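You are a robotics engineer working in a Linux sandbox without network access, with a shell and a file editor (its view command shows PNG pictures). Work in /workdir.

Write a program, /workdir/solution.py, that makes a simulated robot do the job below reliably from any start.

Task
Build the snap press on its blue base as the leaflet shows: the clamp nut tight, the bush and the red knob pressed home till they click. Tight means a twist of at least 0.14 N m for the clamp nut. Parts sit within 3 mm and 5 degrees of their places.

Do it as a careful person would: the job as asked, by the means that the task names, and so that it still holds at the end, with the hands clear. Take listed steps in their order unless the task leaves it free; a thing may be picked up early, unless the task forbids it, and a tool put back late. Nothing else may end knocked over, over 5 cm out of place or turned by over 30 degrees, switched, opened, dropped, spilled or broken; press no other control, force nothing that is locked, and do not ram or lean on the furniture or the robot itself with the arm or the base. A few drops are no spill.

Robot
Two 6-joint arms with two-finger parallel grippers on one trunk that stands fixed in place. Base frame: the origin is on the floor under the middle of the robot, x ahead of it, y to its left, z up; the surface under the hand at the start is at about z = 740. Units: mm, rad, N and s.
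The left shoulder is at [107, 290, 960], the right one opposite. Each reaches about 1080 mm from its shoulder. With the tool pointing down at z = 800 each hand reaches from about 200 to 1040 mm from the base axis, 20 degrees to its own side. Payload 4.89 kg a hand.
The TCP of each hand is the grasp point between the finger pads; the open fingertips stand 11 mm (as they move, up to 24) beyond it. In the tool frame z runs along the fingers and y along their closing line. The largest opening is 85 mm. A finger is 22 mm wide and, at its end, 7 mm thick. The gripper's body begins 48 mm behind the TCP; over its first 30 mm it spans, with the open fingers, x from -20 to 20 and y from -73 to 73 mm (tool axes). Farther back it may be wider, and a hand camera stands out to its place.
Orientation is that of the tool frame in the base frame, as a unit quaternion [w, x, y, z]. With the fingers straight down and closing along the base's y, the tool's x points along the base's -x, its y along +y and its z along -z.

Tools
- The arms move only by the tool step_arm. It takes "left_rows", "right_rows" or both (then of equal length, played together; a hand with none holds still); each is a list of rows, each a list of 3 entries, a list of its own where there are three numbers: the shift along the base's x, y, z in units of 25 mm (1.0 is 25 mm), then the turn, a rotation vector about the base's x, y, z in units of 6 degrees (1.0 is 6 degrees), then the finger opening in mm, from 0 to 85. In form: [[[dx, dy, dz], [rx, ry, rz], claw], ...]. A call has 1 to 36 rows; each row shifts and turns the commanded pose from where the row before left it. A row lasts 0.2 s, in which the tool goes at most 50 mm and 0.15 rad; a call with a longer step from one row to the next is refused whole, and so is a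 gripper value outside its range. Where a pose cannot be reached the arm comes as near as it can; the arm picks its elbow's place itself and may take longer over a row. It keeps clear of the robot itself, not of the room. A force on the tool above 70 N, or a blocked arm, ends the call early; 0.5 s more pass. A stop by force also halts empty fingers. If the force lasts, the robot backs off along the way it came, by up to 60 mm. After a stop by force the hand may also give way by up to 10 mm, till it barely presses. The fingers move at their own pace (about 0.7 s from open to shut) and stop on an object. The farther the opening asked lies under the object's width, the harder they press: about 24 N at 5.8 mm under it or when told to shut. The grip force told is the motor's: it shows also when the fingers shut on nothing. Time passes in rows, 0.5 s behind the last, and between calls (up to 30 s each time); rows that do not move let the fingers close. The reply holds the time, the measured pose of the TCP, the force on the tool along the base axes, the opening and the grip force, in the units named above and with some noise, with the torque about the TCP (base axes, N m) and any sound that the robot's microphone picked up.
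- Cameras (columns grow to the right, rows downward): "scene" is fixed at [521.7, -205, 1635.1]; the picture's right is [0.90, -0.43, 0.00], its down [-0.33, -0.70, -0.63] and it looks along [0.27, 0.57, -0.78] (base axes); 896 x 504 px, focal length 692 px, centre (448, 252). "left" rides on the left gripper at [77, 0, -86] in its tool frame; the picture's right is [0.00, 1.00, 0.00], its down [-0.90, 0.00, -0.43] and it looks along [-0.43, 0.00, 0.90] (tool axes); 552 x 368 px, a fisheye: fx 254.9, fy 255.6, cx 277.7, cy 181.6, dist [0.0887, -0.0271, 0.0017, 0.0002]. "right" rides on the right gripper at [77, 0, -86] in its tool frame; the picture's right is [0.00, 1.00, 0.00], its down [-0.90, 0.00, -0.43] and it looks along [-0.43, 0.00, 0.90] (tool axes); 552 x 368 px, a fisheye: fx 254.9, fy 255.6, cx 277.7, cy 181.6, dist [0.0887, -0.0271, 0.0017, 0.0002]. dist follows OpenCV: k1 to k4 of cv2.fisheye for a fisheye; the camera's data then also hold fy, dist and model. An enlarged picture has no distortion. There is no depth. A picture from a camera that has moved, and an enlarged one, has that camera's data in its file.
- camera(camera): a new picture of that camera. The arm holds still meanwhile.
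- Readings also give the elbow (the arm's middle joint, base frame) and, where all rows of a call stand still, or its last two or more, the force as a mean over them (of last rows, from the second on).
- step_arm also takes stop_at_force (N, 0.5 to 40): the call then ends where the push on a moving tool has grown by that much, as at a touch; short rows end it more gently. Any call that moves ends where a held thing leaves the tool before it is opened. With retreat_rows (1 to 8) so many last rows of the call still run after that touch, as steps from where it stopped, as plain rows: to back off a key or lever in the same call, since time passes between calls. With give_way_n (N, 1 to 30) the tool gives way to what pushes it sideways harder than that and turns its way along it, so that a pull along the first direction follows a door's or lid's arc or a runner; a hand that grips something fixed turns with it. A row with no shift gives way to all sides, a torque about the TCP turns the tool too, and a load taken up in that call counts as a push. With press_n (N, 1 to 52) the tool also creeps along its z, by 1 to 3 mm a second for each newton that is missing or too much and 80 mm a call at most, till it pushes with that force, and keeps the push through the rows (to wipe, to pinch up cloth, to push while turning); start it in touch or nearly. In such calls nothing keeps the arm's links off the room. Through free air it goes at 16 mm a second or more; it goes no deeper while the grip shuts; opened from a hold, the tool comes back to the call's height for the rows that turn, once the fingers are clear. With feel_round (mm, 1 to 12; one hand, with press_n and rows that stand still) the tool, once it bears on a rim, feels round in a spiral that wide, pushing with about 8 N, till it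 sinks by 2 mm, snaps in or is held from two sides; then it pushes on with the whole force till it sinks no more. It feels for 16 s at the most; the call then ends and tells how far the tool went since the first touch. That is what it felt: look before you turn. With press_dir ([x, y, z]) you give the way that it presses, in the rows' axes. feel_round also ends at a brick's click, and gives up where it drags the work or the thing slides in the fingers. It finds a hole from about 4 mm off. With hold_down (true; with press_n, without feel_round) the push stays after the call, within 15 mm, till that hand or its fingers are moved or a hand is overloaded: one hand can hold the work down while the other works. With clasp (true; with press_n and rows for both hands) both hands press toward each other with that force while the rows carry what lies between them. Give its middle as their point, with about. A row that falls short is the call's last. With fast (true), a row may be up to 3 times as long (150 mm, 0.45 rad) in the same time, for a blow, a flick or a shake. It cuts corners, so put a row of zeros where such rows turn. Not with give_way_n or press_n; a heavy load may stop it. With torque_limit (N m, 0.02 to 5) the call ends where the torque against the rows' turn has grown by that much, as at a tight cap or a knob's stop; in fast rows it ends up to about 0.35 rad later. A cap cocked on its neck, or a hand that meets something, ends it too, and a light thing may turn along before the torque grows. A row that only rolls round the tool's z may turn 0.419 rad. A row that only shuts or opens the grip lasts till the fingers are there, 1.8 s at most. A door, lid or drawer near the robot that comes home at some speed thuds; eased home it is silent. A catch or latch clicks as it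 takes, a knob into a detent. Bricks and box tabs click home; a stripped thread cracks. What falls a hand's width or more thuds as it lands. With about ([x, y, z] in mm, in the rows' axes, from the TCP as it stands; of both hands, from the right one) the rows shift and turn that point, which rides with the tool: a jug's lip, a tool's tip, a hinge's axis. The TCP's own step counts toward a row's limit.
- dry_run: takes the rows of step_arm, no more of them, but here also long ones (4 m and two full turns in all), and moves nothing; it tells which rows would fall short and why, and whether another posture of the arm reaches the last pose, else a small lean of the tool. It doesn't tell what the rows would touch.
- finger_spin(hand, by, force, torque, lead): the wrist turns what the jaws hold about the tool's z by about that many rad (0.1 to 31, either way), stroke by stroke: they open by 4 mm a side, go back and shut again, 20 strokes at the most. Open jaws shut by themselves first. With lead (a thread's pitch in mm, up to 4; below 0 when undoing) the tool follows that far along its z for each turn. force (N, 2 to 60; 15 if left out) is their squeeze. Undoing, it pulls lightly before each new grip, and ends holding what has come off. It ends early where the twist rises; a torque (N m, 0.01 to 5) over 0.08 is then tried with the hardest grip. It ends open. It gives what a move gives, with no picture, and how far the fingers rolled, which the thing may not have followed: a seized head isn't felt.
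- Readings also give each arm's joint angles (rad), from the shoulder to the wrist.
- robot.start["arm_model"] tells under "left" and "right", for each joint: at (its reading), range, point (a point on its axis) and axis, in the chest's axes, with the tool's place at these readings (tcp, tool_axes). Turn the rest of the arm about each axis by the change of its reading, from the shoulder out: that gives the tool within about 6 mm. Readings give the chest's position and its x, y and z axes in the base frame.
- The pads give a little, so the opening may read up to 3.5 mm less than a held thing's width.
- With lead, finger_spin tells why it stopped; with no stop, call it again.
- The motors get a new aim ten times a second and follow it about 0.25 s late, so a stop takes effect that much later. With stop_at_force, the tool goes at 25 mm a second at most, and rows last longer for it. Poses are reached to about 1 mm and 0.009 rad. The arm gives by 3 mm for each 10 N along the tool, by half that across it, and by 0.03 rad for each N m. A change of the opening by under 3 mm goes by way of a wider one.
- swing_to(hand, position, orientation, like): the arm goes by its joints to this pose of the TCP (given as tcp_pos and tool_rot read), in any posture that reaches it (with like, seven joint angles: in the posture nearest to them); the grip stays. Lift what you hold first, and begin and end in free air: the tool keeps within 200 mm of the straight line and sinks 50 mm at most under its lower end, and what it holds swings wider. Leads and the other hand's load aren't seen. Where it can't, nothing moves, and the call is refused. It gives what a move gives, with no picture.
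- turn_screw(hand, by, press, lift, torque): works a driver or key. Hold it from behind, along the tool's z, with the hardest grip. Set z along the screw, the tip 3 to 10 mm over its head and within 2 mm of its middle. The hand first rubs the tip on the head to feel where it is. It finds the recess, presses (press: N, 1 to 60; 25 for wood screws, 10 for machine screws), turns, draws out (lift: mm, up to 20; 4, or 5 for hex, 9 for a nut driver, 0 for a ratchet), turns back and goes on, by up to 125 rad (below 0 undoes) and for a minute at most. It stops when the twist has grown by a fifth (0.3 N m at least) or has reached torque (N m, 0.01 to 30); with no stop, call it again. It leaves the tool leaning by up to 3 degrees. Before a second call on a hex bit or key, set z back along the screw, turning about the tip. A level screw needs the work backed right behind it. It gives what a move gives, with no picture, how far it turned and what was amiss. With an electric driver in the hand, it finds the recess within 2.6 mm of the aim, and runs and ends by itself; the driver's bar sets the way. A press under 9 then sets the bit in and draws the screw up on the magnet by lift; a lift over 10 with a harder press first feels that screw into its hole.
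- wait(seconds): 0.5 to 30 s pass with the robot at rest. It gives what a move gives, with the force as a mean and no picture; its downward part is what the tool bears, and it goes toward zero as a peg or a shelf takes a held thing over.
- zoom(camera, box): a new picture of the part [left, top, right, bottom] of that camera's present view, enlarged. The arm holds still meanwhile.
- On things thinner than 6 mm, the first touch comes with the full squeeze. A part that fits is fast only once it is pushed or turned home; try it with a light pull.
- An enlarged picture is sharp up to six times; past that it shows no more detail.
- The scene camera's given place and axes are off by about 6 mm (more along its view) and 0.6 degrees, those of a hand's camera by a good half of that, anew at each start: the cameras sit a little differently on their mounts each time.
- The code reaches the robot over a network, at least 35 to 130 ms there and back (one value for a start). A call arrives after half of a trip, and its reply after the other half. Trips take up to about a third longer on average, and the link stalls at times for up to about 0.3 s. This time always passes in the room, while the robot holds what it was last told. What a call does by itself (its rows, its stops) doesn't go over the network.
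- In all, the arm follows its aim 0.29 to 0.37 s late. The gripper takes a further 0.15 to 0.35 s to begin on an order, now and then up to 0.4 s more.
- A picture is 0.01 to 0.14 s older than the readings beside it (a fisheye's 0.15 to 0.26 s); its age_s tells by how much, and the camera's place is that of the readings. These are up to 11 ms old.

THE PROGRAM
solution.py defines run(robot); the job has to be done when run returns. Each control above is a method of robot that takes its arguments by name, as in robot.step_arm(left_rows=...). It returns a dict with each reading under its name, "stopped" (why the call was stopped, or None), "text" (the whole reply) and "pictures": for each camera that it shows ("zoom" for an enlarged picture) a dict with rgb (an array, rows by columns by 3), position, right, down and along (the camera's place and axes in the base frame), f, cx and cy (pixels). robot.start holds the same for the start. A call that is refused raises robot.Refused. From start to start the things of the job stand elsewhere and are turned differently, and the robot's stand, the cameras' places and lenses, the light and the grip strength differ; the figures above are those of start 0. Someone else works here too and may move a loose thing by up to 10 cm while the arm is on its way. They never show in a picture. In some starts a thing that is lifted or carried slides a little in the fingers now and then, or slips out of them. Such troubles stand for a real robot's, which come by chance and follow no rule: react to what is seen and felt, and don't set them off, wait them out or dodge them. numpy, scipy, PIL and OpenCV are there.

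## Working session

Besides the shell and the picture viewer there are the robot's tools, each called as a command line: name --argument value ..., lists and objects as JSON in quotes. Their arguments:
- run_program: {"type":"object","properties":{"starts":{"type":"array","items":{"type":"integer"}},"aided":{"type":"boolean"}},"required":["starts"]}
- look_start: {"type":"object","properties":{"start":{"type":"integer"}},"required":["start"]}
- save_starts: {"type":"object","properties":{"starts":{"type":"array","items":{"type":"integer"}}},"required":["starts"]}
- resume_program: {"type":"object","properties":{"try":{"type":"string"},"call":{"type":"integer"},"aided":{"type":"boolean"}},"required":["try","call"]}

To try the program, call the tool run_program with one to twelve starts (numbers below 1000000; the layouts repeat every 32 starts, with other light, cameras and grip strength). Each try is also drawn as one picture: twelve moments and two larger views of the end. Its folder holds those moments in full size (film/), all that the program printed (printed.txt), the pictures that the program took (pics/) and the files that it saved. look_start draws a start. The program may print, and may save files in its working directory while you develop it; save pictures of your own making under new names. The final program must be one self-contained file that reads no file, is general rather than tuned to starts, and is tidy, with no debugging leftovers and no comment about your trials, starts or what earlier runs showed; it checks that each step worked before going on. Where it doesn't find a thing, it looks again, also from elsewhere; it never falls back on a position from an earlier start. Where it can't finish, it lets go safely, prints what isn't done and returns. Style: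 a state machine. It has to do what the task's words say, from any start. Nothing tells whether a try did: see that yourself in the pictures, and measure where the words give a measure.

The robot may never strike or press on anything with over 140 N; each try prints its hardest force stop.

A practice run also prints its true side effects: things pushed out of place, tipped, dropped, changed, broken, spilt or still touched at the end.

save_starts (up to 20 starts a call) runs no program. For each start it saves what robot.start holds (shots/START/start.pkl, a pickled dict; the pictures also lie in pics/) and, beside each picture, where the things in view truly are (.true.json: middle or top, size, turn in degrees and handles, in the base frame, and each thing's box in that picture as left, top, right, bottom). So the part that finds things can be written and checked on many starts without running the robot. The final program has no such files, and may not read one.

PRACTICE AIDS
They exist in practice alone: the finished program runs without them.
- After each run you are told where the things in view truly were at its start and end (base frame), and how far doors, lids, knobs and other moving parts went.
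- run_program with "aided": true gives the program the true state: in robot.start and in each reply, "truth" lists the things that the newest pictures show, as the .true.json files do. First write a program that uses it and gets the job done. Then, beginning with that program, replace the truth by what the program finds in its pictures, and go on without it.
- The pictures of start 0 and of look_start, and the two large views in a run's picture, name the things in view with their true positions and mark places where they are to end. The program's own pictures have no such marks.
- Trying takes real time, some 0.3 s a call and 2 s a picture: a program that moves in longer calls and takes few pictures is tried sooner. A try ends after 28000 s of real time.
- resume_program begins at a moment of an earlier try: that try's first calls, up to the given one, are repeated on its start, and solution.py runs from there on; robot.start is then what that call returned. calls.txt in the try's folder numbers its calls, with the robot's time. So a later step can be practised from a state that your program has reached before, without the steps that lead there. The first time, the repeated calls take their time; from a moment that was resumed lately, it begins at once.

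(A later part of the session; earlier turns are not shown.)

View /tmp/m.png

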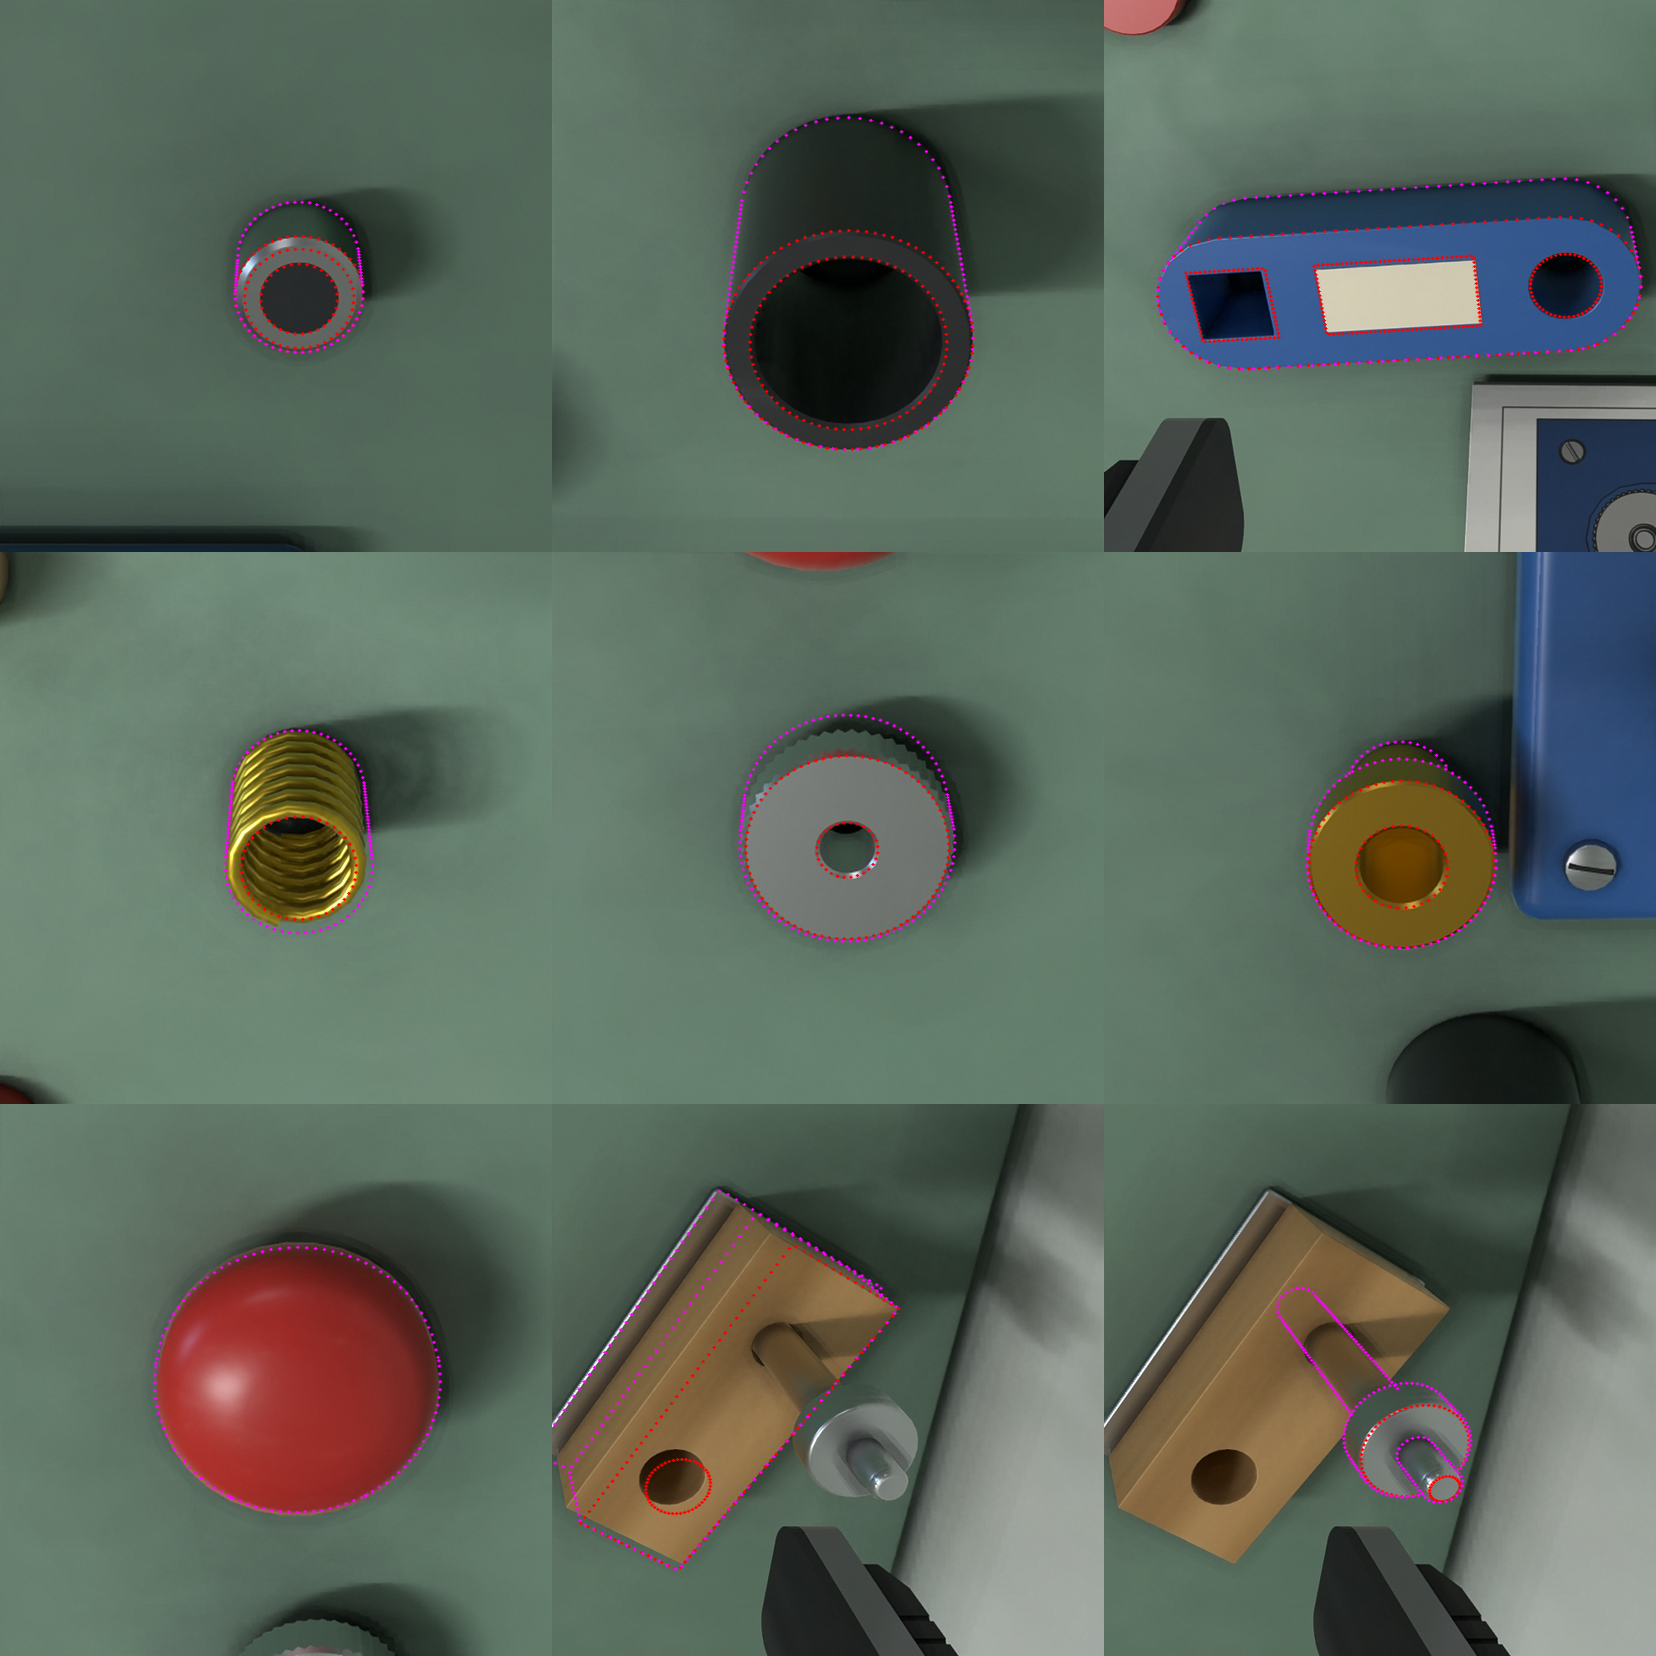

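```bash
cd /workdir && ls && cat build.sh && wc -l src/* && cat src/00_head.py src/10_shapes.py src/20_vision.py
```

```text
build.sh
dev
pics
runs
shots
solution.py
src
start0
tl.py
tr.py
#!/bin/sh
cd /workdir; cat src/[0-9]*.py > dev/core.py
   93 src/00_head.py
  123 src/10_shapes.py
  214 src/20_vision.py
  430 total
"""Builds the snap press with the left hand, as the leaflet shows.

The hand camera is calibrated on the blue base, parts are found by fitting their outlines to
enlarged pictures, grasps and paths are checked against a model of the room, and a state
machine takes the leaflet's steps in order and checks each one. Units: mm, rad, N.
"""
import math
from dataclasses import dataclass, field

import cv2
import numpy as np
from scipy.ndimage import map_coordinates
from scipy.optimize import least_squares
from scipy.spatial.transform import Rotation

# --------------------------------------------------------------------------- geometry

X, Y, Z = np.eye(3)
DEG = math.pi / 180
DOWN = np.diag([-1.0, 1.0, -1.0])


def rotation(vector):
    return Rotation.from_rotvec(vector).as_matrix()


def rotvec(matrix):
    return Rotation.from_matrix(matrix).as_rotvec()


def frame(place=(0, 0, 0), axes=np.eye(3)):
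    """Homogeneous transforms; places and axes may be stacks."""
    place, axes = np.asarray(place, float), np.asarray(axes, float)
    out = np.zeros(np.broadcast_shapes(place.shape[:-1], axes.shape[:-2]) + (4, 4))
    out[..., :3, :3], out[..., :3, 3], out[..., 3, 3] = axes, place, 1
    return out


def spin(angle):
    return frame(axes=rotation(np.multiply.outer(angle, Z)))


def moved(pose, shift):
    return frame(pose[..., :3, 3] + shift, pose[..., :3, :3])


def inverse(pose):
    return np.linalg.inv(pose)


def apply(pose, points):
    return points @ np.swapaxes(pose[..., :3, :3], -1, -2) + pose[..., None, :3, 3]


def point(pose, local):
    return pose[..., :3, :3] @ np.asarray(local, float) + pose[..., :3, 3]


def length(vectors):
    return np.linalg.norm(vectors, axis=-1)


def unit(vectors):
    return vectors / np.maximum(length(vectors), 1e-9)[..., None]


def wrap(angle):
    return (angle + math.pi) % math.tau - math.pi


def angle_between(a, b):
    return np.arccos(np.clip(np.sum(a * b, -1), -1, 1))


def heading(vector):
    return math.atan2(vector[1], vector[0])


def circle(count):
    return np.arange(count) * math.tau / count


def tool_axes(yaw, lean=(0, 0)):
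    """A downward tool, turned by yaw, its tip then leant toward the given horizontal vector."""
    return rotation([lean[1], -lean[0], 0]) @ rotation(yaw * Z) @ DOWN


def yaw_and_lean(axes):
    along = axes[:, 2]
    lean = unit(along[:2]) * angle_between(along, -Z)
    return heading(rotation([-lean[1], lean[0], 0]) @ -axes[:, 0]), lean


# --------------------------------------------------------------------------- the kit


def loop(half, corner, height, at=(0, 0)):
    """A level rounded rectangle; a circle where its corner radius equals its half sizes."""
    angles = (np.arange(4)[:, None] + np.linspace(0, 1, 10)) * math.pi / 2
    sides = np.array([[1, 1], [-1, 1], [-1, -1], [1, -1]])[:, None]
    plan = sides * (np.array(half) - corner) + corner * np.stack([np.cos(angles), np.sin(angles)], -1)
    return np.column_stack([plan.reshape(-1, 2) + at, np.full(angles.size, height)])


def ring(radius, height, at=(0, 0)):
    return loop((radius, radius), radius, height, at)


@dataclass
class Piece:
    """A convex piece: a rounded rectangle drawn up through (inset, height) pairs.

    Its top and bottom marks are the edges and prints on those faces.
    """
    half: tuple
    corner: float
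    profile: list
    top: list = field(default_factory=list)
    bottom: list = field(default_factory=list)
    at: tuple = (0, 0)
    outlined: bool = True

    def __post_init__(self):
        self.points = np.vstack([loop(np.array(self.half) - inset, max(self.corner - inset, 0), h, self.at)
                                 for inset, h in self.profile])
        low, high = self.profile[0][1], self.profile[-1][1]
        self.middle = np.array([*self.at, (low + high) / 2])
        self.core = np.array([self.half[0] - self.corner, self.half[1] - self.corner, (high - low) / 2])

    def distance(self, points):
        """Signed distance of points, in the part's frame, from the piece's upright hull."""
        x, y, z = np.moveaxis(np.abs(points - self.middle) - self.core, -1, 0)
        flat = np.hypot(np.maximum(x, 0), np.maximum(y, 0)) + np.minimum(np.maximum(x, y), 0) - self.corner
        return np.hypot(np.maximum(flat, 0), np.maximum(z, 0)) + np.minimum(np.maximum(flat, z), 0)


def turned(profile, **more):
    """A round piece from (radius, height) pairs."""
    radius = max(r for r, _ in profile)
    return Piece((radius, radius), radius, [(radius - r, h) for r, h in profile], **more)


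@dataclass(eq=False)
class Shape:
    """A part in its own frame: the origin under its middle, z up as it is built in."""
    name: str
    colour: str
    pieces: list
    rests: tuple = (0,)       # tilts of its axis, in degrees, in which it lies still
    width: float = 0          # across the jaws
    band: tuple = (0, 0)      # heights between which the jaws take it
    is_round: bool = True
    reversible: bool = False  # the same either way up

    def __post_init__(self):
        self.points = np.vstack([piece.points for piece in self.pieces])
        self.height = self.points[:, 2].max()
        self.middle = np.array([0, 0, self.height / 2])
        self.reach = length(self.points - self.middle).max()

    def distance(self, points):
        return np.min([piece.distance(points) for piece in self.pieces], axis=0)

    def resting(self, xy, floor, yaw, tilt):
        """Its pose when it lies on a floor with its middle over xy."""
        axes = rotation(yaw * Z) @ rotation(tilt * DEG * Y)
        middle = axes @ self.middle
        return frame([xy[0] - middle[0], xy[1] - middle[1], floor - (self.points @ axes[2]).min()], axes)


PLATE_TOP = 16.0
COLUMN_AT, PIN_AT = (-45.0, 0.0), (40.0, 0.0)
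SQUARE_AT, BORE_AT = (-42.5, 0.0), (42.5, 0.0)
FLANGE_FOOT, COLLAR_FOOT = 21.0, 78.0
RAM_AT = (-25.0, 0.0, 4.0)

SCREWS = [ring(4.1, PLATE_TOP + 0.2, (x, y)) for x in (-68, 68) for y in (-30, 30)]
BASE = Shape("base", "blue", is_round=False, pieces=[
    Piece((76, 38), 3, [(0, 0), (0, 13), (0.9, 15.1), (3, PLATE_TOP)], top=SCREWS),
    turned([(4, PLATE_TOP), (4, 22), (3, 23)], at=PIN_AT, top=[ring(3, 23, PIN_AT)]),
    Piece((9.5, 9.5), 0, [(0, PLATE_TOP), (0, 84), (2, 86)], at=COLUMN_AT,
          top=[loop((7.5, 7.5), 0, 86, COLUMN_AT)]),
    turned([(4, 86), (4, 100), (3, 101)], at=COLUMN_AT, top=[ring(3, 101, COLUMN_AT)])])
DIE = Shape("lower die", "steel", rests=(0, 90, 180), width=20, band=(0, 14.5), pieces=[
    turned([(10, 0), (10, 14.5), (8.5, 16)], top=[ring(10, 14.5), ring(8.5, 16), ring(6, 16)],
           bottom=[ring(10, 0), ring(4.5, 0)])])
SPACER = Shape("column spacer", "black", rests=(0, 90), width=35, band=(24, 45), reversible=True, pieces=[
    turned([(16.5, 0), (17.5, 1), (17.5, 45), (16.5, 46)], top=[ring(17.5, 45), ring(13.8, 45.5)],
           bottom=[ring(17.5, 1), ring(13.8, 0.5)])])
HEAD_EDGES = [(61.5, 19, 19, (0, 0)), (10, 10, 0, SQUARE_AT), (9, 9, 9, BORE_AT)]
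HEAD = Shape("press head", "blue", width=38, band=(0, 26), is_round=False, pieces=[
    Piece((61.5, 19), 19, [(0, 0), (0, 26)],
          top=[loop((a, b), r, 26, at) for a, b, r, at in HEAD_EDGES + [(20, 10, 0, (0, 0))]],
          bottom=[loop((a, b), r, 0, at) for a, b, r, at in HEAD_EDGES])])
NUT = Shape("clamp nut", "steel", rests=(0, 90), width=34, band=(1, 15), reversible=True, pieces=[
    turned([(16, 0), (17, 1), (17, 15), (16, 16)], top=[ring(16, 16), ring(4.8, 16)],
           bottom=[ring(16, 0), ring(4.8, 0)])])
BUSH = Shape("guide bush", "gold", rests=(0, 74, 180), width=28, band=(FLANGE_FOOT, 28.5), pieces=[
    turned([(8, 0), (8.9, 1), (8.9, FLANGE_FOOT)], bottom=[ring(8, 0), ring(6.3, 0)]),
    turned([(14, FLANGE_FOOT), (14, 28.4), (13.4, 29)], top=[ring(13.7, 28.7), ring(6.8, 29)],
           bottom=[ring(14, FLANGE_FOOT)])])
SPRING = Shape("return spring", "gold", rests=(0, 90), width=22, band=(10, 30), reversible=True, pieces=[
    turned([(11, 1), (11, 29)], top=[ring(8.6, 29)], bottom=[ring(8.6, 1)])])
RAM = Shape("press ram", "steel", rests=(86,), width=24, band=(COLLAR_FOOT, 88), pieces=[
    turned([(5, 0), (6, 1), (6, COLLAR_FOOT)]),
    turned([(12, COLLAR_FOOT), (12, 87), (11, 88)], top=[ring(11.5, 87.5)], bottom=[ring(12, COLLAR_FOOT)]),
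    turned([(4, 88), (4, 101), (3, 102)], top=[ring(3, 102)])])
CAP = [(22 * math.cos(a), 19 + 10 * math.sin(a)) for a in np.linspace(-1.0, 1.45, 12)]
KNOB = Shape("palm knob", "red", rests=(0, 48, 180), width=44, band=(16, 22), pieces=[
    turned([(10, 0), (10, CAP[0][1])], bottom=[ring(10, 0), ring(4.2, 0)]),
    turned(CAP)])
BLOCK = Shape("ram block", "wood", is_round=False, pieces=[
    Piece((50, 30), 1, [(0, 0), (0, 4)]),
    Piece((50, 18), 0, [(0, 4), (0, 34)], top=[loop((50, 18), 0, 34), ring(9.5, 34, (25, 0))])])


# --------------------------------------------------------------------------- pictures

SIGHT_STEPS = np.array([0.8, 2, 4, 7, 11, 16, 22, 29, 37, 47, 59, 73, 90, 110])
CHROMA_GAIN = 2.0
EDGE_FLOOR = 0.12  # per mm: the slope of tone that counts as half an edge


class View:
    """One picture with its camera, a pinhole or a fisheye."""

    def __init__(self, picture):
        self.rgb = picture["rgb"]
        self.told = frame(picture["position"], np.column_stack([picture[k] for k in ("right", "down", "along")]))
        self.pose = self.told
        self.focal = np.array([picture["f"], picture.get("fy", picture["f"])], float)
        self.centre = np.array([picture["cx"], picture["cy"]], float)
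        self.dist = picture.get("dist")
        self.size = np.array(self.rgb.shape[1::-1])
        self.blocked = np.zeros(self.rgb.shape[:2], bool)
        logs = np.log(cv2.GaussianBlur(self.rgb.astype(np.float32), (0, 0), 0.7) + 14)
        self.tone = np.dstack([logs[..., 1], logs[..., 0] - logs[..., 1], logs[..., 2] - logs[..., 1]])
        self.slopes = {}

    @property
    def eye(self):
        return self.pose[:3, 3]

    def bend(self, angle):
        return angle * np.polyval([*self.dist[::-1], 1], angle ** 2)

    def project(self, points):
        local = (points - self.eye) @ self.pose[:3, :3]
        if self.dist is None:
            return self.centre + self.focal * local[..., :2] / np.maximum(local[..., 2:], 1)
        angle = np.arctan2(length(local[..., :2]), local[..., 2])
        return self.centre + self.focal * unit(local[..., :2]) * self.bend(angle)[..., None]

    def rays(self, pixels):
        flat = (np.asarray(pixels, float) - self.centre) / self.focal
        if self.dist is not None:
            angles = np.linspace(0, 1.5, 200)
            flat = unit(flat) * np.tan(np.interp(length(flat), self.bend(angles), angles))[..., None]
        return unit(np.concatenate([flat, np.ones_like(flat[..., :1])], -1)) @ self.pose[:3, :3].T

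    def ground(self, pixels, height):
        rays = self.rays(pixels)
        return self.eye + rays * ((height - self.eye[2]) / np.minimum(rays[..., 2], -1e-3))[..., None]

    def scale(self, place):
        """Pixels for each mm at a place."""
        if self.dist is None:
            return self.focal[0] / max((place - self.eye) @ self.pose[:3, 2], 1)
        return self.focal[0] / length(place - self.eye)

    def shows(self, pixels):
        inside = np.all((pixels > 2) & (pixels < self.size - 3), -1)
        return inside & ~self.pick(self.blocked, pixels)

    def pick(self, image, pixels):
        at = np.clip(np.rint(pixels), 0, self.size - 1).astype(int)
        return image[at[..., 1], at[..., 0]]

    def edges(self, blur):
        """The tone's slopes as doubled-angle vectors, so that an edge's sign does not matter."""
        blur = round(max(blur, 0.6), 1)
        if blur not in self.slopes:
            smooth = cv2.GaussianBlur(self.tone * np.float32([1, CHROMA_GAIN, CHROMA_GAIN]), (0, 0), blur)
            dy, dx = np.gradient(smooth, axis=(0, 1))
            self.slopes[blur] = ((dx + 1j * dy) ** 2).sum(-1).astype(np.complex64)
        return self.slopes[blur]

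    def silhouette(self, shape, pose, grow=0.0):
        mask = np.zeros(self.blocked.shape, np.uint8)
        rim = int(2 * grow * self.scale(pose[:3, 3]))
        for piece in shape.pieces:
            hull = cv2.convexHull(np.clip(self.project(apply(pose, piece.points)), -4e3, 4e3).round().astype(np.int32))
            cv2.fillConvexPoly(mask, hull, 1)
            if rim:
                cv2.polylines(mask, [hull], True, 1, rim)
        return mask > 0


def resample(points, spacing):
    """Even steps along a closed line, with the line's direction at each."""
    closed = np.vstack([points, points[:1]])
    run = np.concatenate([[0], np.cumsum(length(np.diff(closed, axis=0)))])
    count = int(np.clip(run[-1] / spacing, 28, 110))
    steps = (np.arange(count) + 0.5) * run[-1] / count
    along = [np.column_stack([np.interp((steps + lead) % run[-1], run, column) for column in closed.T])
             for lead in (0, -0.4, 0.4)]
    return along[0], unit(along[2] - along[1])


@dataclass
class Outline:
    """Points on the edges of a part that a view should show, and their normals in the picture."""
    points: np.ndarray
    pixels: np.ndarray
    normals: np.ndarray
    marked: np.ndarray
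    seen: float

    @property
    def doubled(self):
        return (self.normals[:, 0] - 1j * self.normals[:, 1]) ** 2


def outline(shape, pose, view, spacing=1.2):
    eye = point(inverse(pose), view.eye)
    found = []
    for piece in shape.pieces:
        lines = [(mark, True) for mark in piece.top if eye[2] > mark[0, 2] + 0.12 * length(eye)]
        lines += [(mark, True) for mark in piece.bottom if eye[2] < mark[0, 2] - 0.12 * length(eye)]
        if piece.outlined:
            pixels = view.project(apply(pose, piece.points)).astype(np.float32)
            lines.append((piece.points[cv2.convexHull(pixels, returnPoints=False).ravel()], False))
        for line, marked in lines:
            points, along = resample(line, spacing)
            sight = points[:, None] + unit(eye - points)[:, None] * SIGHT_STEPS[:, None]
            free = np.ones(len(points), bool)
            for other in shape.pieces:
                if other is not piece:
                    free &= other.distance(sight).min(1) > 0
            found.append((points[free], along[free], np.full(free.sum(), marked)))
    points, along, marked = (np.concatenate(column) for column in zip(*found))
    pixels = view.project(apply(pose, points))
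    normals = unit(view.project(apply(pose, points + 0.1 * along)) - pixels)[:, ::-1] * [1, -1]
    shown = view.shows(pixels)
    return Outline(points[shown], pixels[shown], normals[shown], marked[shown], shown.mean())


def firmness(slopes, scale):
    """Slopes squashed to unit length at most, so that faint and strong edges count alike."""
    return slopes / (np.abs(slopes) + (EDGE_FLOOR / scale) ** 2)


def match(view, line, scale, window):
    """For each outline point: how far along its normal the picture's edge lies, and how clear it is."""
    slopes = view.edges(0.14 * scale)
    offsets = np.linspace(-1, 1, 21) * max(window * scale, 2.0)
    at = line.pixels[:, None] + line.normals[:, None] * offsets[:, None]
    sampled = map_coordinates(slopes, [at[..., 1], at[..., 0]], order=1, mode="nearest")
    strength = np.sqrt(np.maximum((sampled * line.doubled[:, None]).real, 0))
    inner = strength[:, 1:-1]
    peaks = inner * ((inner >= strength[:, :-2]) & (inner > strength[:, 2:]))
    best = np.argmax(np.sqrt(peaks) * np.exp(-(offsets[1:-1] / offsets[-1]) ** 2), 1)
    rows = np.arange(len(best))
    before, here, after = (strength[rows, best + k] for k in range(3))
    fine = np.clip(0.5 * (before - after) / np.minimum(before - 2 * here + after, -1e-9), -0.5, 0.5)
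    clear = (firmness(sampled[rows, best + 1], scale) * line.doubled).real * (peaks[rows, best] > 0)
    return offsets[best + 1] + fine * (offsets[1] - offsets[0]), np.maximum(clear, 0)


def nudged(pose, pivot, twist):
    """The pose shifted by twist[:3] and turned by twist[3:] about a point."""
    return frame(pivot + twist[:3], rotation(twist[3:])) @ moved(pose, -pivot)


def freedoms(shifts=(), turns=()):
    """Twists that a fit may use, each as long as the error to be expected along it."""
    return np.array([[*s, 0, 0, 0] for s in shifts] + [[0, 0, 0, *t] for t in turns], float)


def refine(shape, pose, views, twists, pivot=None, windows=(1.6, 1.3, 1.0, 0.8, 0.6, 0.5)):
    """Draws a pose onto the edges in the views, along the given twists."""
    pivot = shape.middle if pivot is None else pivot
    total = np.zeros(len(twists))
    for window in windows:
        centre = point(pose, pivot)
        rows, misses, weights = [], [], []
        for view in views:
            line, scale = outline(shape, pose, view), view.scale(centre)
            offset, clear = match(view, line, scale, window)
            points = apply(pose, line.points)
            flows = [view.project(points + 0.01 * (t[:3] + np.cross(t[3:], points - centre))) - line.pixels
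                     for t in twists]
            rows.append(np.column_stack([np.sum(flow * line.normals, 1) for flow in flows]) * 100 / scale)
            misses.append(offset / scale)
            weights.append(clear)
        rows, misses, weights = np.vstack(rows), np.concatenate(misses), np.concatenate(weights)
        step = np.zeros(len(twists))
        for _ in range(4):
            robust = weights / (1 + ((misses - rows @ step) / (0.35 * window)) ** 2)
            step = np.linalg.solve(rows.T * robust @ rows + np.eye(len(twists)), rows.T @ (robust * misses) - total)
        total += step
        pose = nudged(pose, centre, step @ twists)
    return pose


def slide(shape, pose, view, spread):
    """The best fit of the outline when only shifted, level, by up to spread; with its score."""
    centre = point(pose, shape.middle)
    line, scale = outline(shape, pose, view, spacing=2.5), view.scale(centre)
    if len(line.points) < 12:
        return -1.0, pose
    slopes = firmness(view.edges(0.5 * scale), 1.5 * scale)
    steps = np.arange(-spread, spread + 0.1, 0.7)
    shifts = np.stack(np.meshgrid(steps, steps, [0.0]), -1).reshape(-1, 3)
    shifts = shifts[length(shifts) <= spread + 0.4]
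    pixels = line.pixels + (view.project(centre + shifts) - view.project(centre))[:, None]
    scores = (view.pick(slopes, pixels) * line.doubled).real.mean(1)
    return scores.max(), moved(pose, shifts[scores.argmax()])


def support(shape, pose, view):
    """The share of the outline that lies on clear edges."""
    line, scale = outline(shape, pose, view), view.scale(point(pose, shape.middle))
    if len(line.points) < 20:
        return 0.0
    offset, clear = match(view, line, scale, 0.9)
    weights = np.where(line.marked, 1.0, 0.4 if shape.colour == "steel" else 1.0)
    return float(np.average(clear * np.exp(-(offset / (0.55 * scale + 0.3)) ** 2), weights=weights))
```

```bash
cd /workdir && cat dev/base.py dev/vt.py dev/t1.py tl.py tr.py; ls runs runs/012_start33 | head -80
```

```text
import math, pickle, os, time
import numpy as np, cv2
from scipy.spatial.transform import Rotation as Rot
DOWN=np.array([[-1.,0,0],[0,1,0],[0,0,-1]])
def Rz(a): return Rot.from_rotvec([0,0,a]).as_matrix()
def Rv(v): return Rot.from_rotvec(v).as_matrix()
def q2R(q): return Rot.from_quat([q[1],q[2],q[3],q[0]]).as_matrix()
class H:
    def __init__(s,robot,hand='left'):
        s.r=robot; s.h=hand; s.last=robot.start; s.claw=85
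    def upd(s,r):
        s.last=r; return r
    @property
    def p(s): return np.array(s.last[s.h+'_tcp_pos'],float)
    @property
    def R(s): return q2R(s.last[s.h+'_tool_rot'])
    def step(s,rows,**k): return s.upd(s.r.step_arm(**{s.h+'_rows':rows},**k))
    def go(s,p=None,R=None,claw=None,v=30,w=0.12,still=1,**k):
        if claw is not None: s.claw=claw
        d=np.zeros(3) if p is None else np.array(p,float)-s.p
        rv=np.zeros(3) if R is None else Rot.from_matrix(R@s.R.T).as_rotvec()
        n=max(1,math.ceil(np.linalg.norm(d)/v),math.ceil(np.linalg.norm(rv)/w))
        rows=[[list(d/n/25),list(np.degrees(rv)/n/6),s.claw]]*n+[[[0,0,0],[0,0,0],s.claw]]*still
        while rows:
            r=s.step(rows[:36],**k); rows=rows[36:]
            if r['stopped']: break
        return r
    def show(s,tag=''):
        r=s.last;h=s.h
        print(tag,'t',r['time_s'],'p',r[h+'_tcp_pos'],'rv',np.round(np.degrees(Rot.from_matrix(s.R@DOWN.T).as_rotvec()),2),'F',r[h+'_force'],'M',r[h+'_moment'],'gap',r[h+'_finger_gap'],r[h+'_gripper_force'],'stop',r['stopped'],extra(r))
def extra(r):
    return [l for l in r['text'].split('\n') if not l.startswith(('left_','right_','time_s','chest'))]
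def tru(r): return {t['name']:t for t in r.get('truth',[])}
def proj(pic,P):
    d=np.array(P,float)-pic['position']
    x,y,z=d@pic['right'],d@pic['down'],d@pic['along']
    if 'dist' in pic:
        r=np.hypot(x,y);th=np.arctan2(r,z);k=pic['dist']
        td=th*(1+k[0]*th**2+k[1]*th**4+k[2]*th**6+k[3]*th**8)
        return np.stack([pic['cx']+pic['f']*td*x/r,pic['cy']+pic['fy']*td*y/r],-1)
    return np.stack([pic['cx']+pic['f']*x/z,pic['cy']+pic['f']*y/z],-1)
def zoom_at(robot,cam,pic,P,z):
    uv=proj(pic,P); h,w=pic['rgb'].shape[:2]
    a=w/2/z; b=a if cam!='scene' else h/2/z
    u=min(max(uv[0],a),w-a); v=min(max(uv[1],b),h-b)
    return robot.zoom(camera=cam,box=[u-a,v-b,u+a,v+b])
def pose(yaw=0,tilt=0,az=0):
    # tip tilted toward azimuth az
    a=math.radians(az)
    return Rv(np.array([math.sin(a),-math.cos(a),0])*math.radians(tilt))@Rz(math.radians(yaw))@DOWN
def tip(w): return 24-57.15*(1-math.cos(math.asin((w/2-5.5)/57.15)))
def exact(L,p,R,n=3,tol=0.25,verbose=False,**k):
    L.go(p,R,**k)
    for i in range(n):
        e=np.array(p)-L.p; a=np.degrees(Rot.from_matrix(R@L.R.T).as_rotvec())
        if verbose: print('   err',np.round(e,2),np.round(a,2))
        if np.linalg.norm(e)<tol and np.linalg.norm(a)<0.2: break
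        L.go(p,R)
def shift(L,d,n=1,still=0,**k):
    return L.step([[list(np.array(d,float)/n/25),[0,0,0],L.claw]]*n+[[[0,0,0],[0,0,0],L.claw]]*still,**k)
def grip(L,w):
    L.claw=w; return L.step([[[0,0,0],[0,0,0],w]])
def snap(robot,z=2.5,c=(276,255)):
    a=184/z
    return robot.zoom(camera='left',box=[c[0]-a,c[1]-a,c[0]+a,min(368,c[1]+a)])
_e=extra
def extra(r): return [l for l in _e(r) if 'joints allow' not in l]
class A:
    """arm with tracked command"""
    def __init__(s,robot,hand='left'):
        s.r=robot; s.h=hand; s.last=robot.start; s.claw=85 if s.last[hand+'_gripper_force']<3 else 0; s.sync()
    p=H.p; R=H.R
    def sync(s): s.cp=s.p; s.cR=s.R
    def show(s,tag=''):
        r=s.last;h=s.h
        print(tag,'t',r['time_s'],'p',r[h+'_tcp_pos'],'rv',np.round(np.degrees(Rot.from_matrix(s.R@DOWN.T).as_rotvec()),1),'F',r[h+'_force'],'M',r[h+'_moment'],'gap',r[h+'_finger_gap'],r[h+'_gripper_force'],[l[:150].replace('the commanded pose','cmd').replace('the force on the tool changed by as much as was asked','FORCE') for l in extra(r)])
    def go(s,p=None,R=None,claw=None,v=30,w=0.12,still=0,**k):
        if claw is not None: s.claw=claw
        p=s.cp if p is None else np.array(p,float); R=s.cR if R is None else R
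        d=p-s.cp; rv=Rot.from_matrix(R@s.cR.T).as_rotvec()
        n=max(1,math.ceil(np.linalg.norm(d)/v),math.ceil(np.linalg.norm(rv)/w))
        rows=[[list(d/n/25),list(np.degrees(rv)/n/6),s.claw]]*n+[[[0,0,0],[0,0,0],s.claw]]*still
        while rows:
            r=s.last=s.r.step_arm(**{s.h+'_rows':rows[:36]},**k); rows=rows[36:]
            if r['stopped']: break
        if r['stopped'] and 'lies on' in r['stopped']:
            u=d/np.linalg.norm(d); s.cp=s.cp+u*((s.p-s.cp)@u)
        elif r['stopped'] or 'press_n' in k or 'out of reach' in r['text']: s.sync()
        else: s.cp=p; s.cR=R
        return r
    def by(s,d,**k): return s.go(s.cp+np.array(d,float),**k)
def trim(L,p,R,n=5,tol=0.45):
    p=np.array(p,float); L.go(p,R,still=1)
    for i in range(n):
        e=p-L.p
        if np.linalg.norm(e)<tol: break
        L.by(e*0.7)
    L.cp=p
def tcp_for(R,w,pt,along=8,side=0):
    # TCP such that pt lies 'along' mm back from the fingertips
    return np.array(pt,float)-R@np.array([side,0,tip(w)-along])
import sys; sys.path.insert(0,'/workdir/dev'); sys.path.insert(0,'/workdir')
from core import *
import core, pickle, json, glob
from tl import montage
np.set_printoptions(suppress=True,precision=2,linewidth=170)
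def load(png):
    p=json.load(open(png[:-4]+'.json')); p['rgb']=cv2.imread(png)[...,::-1].copy()
    for k in('position','right','down','along'): p[k]=np.array(p[k])
    return p
def overlay(view,items,k=2,crop=None,txt=None):
    im=cv2.resize(view.rgb[...,::-1],None,fx=k,fy=k,interpolation=cv2.INTER_CUBIC)
    for shape,pose in items:
        l=outline(shape,pose,view)
        for p,m in zip(l.pixels,l.marked): cv2.circle(im,tuple(int(v) for v in ((p+.5)*k-.5)*16),16,(0,0,255) if m else (255,0,255),-1,cv2.LINE_AA,4)
    if crop:
        shape,pose=items[0]; c=view.project(point(pose,shape.middle))*k; h=crop*view.scale(point(pose,shape.middle))*k
        im=cv2.warpAffine(im,np.array([[1,0,h-c[0]],[0,1,h-c[1]]])*200/h,(400,400),flags=cv2.INTER_AREA)
    if txt: cv2.putText(im,txt,(3,14),0,.45,(0,255,255))
    return im
from vt import *
P='/workdir/runs/003_start0/pics/'
out=[]
for f,s,c,yaw in (('008',DIE,(730,384),0),('012',SPACER,(912,224),0),('017',HEAD,(957,95),94),('021',SPRING,(810,91),0),('031',NUT,(680,203),0),('036',BUSH,(851,209),0),('040',KNOB,(612,199),0),('026',BLOCK,(828,510),-29),('026',RAM,(807,522),0)):
    v=View(load(P+f+'_zoom.png'))
    T=s.resting(c,740 if s is not RAM else 744,yaw*DEG,0)
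    sc,T=slide(s,T,v,10); T=refine(s,T,[v],freedoms([5*X,5*Y,5*Z],[] if s.is_round else [.1*Z]))
    print(s.name,round(sc,2),T[:3,3],round(support(s,T,v),2))
    out.append(overlay(v,[(s,T)],1))
montage(out,'/tmp/m.png',3,1)
import sys, numpy as np, cv2
def montage(files,out,cols=2,scale=1.0):
    ims=[cv2.imread(f) if isinstance(f,str) else f for f in files]
    ims=[cv2.resize(i,None,fx=scale,fy=scale,interpolation=cv2.INTER_AREA if scale<1 else cv2.INTER_CUBIC) for i in ims]
    h=max(i.shape[0] for i in ims);w=max(i.shape[1] for i in ims)
    rows=(len(ims)+cols-1)//cols
    M=np.zeros((rows*h,cols*w,3),np.uint8)
    for k,i in enumerate(ims):
        M[k//cols*h:k//cols*h+i.shape[0],k%cols*w:k%cols*w+i.shape[1]]=i
    cv2.imwrite(out,M)
if __name__=='__main__':
    montage(sys.argv[4:],sys.argv[1],int(sys.argv[2]),float(sys.argv[3]))
import json,glob,pickle,sys
def truth(s):
    T={}
    for f in sorted(glob.glob(f'shots/{s}/pics/*.true.json')):
        for t in json.load(open(f))['things']:
            if t['name'].startswith('form'): continue
            T[t['name']]=t
    return T
if __name__=='__main__':
  for s in map(int,sys.argv[1:]):
    st=pickle.load(open(f'shots/{s}/start.pkl','rb'))
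    print('==',s,st['left_tcp_pos'],st['right_tcp_pos'],st['chest position'],st['pictures']['scene']['position'])
    for n,t in sorted(truth(s).items()):
        print('  ',n,[int(x) for x in t['centre']],[int(x) for x in t['size']],t['yaw'],t['tilt'],t['foot_top_z'],{k:v for k,v in t.items() if k not in('name','centre','size','yaw','tilt','foot_top_z','box')} or '')
runs:
001_start0
003_start0
004_start1
005_start1
006_start1
007_start1
008_start1
009_start1
010_start1
011_start1
012_start33

runs/012_start33:
calls.txt
film
film.png
log.pkl
pics
printed.txt
solution.py
```

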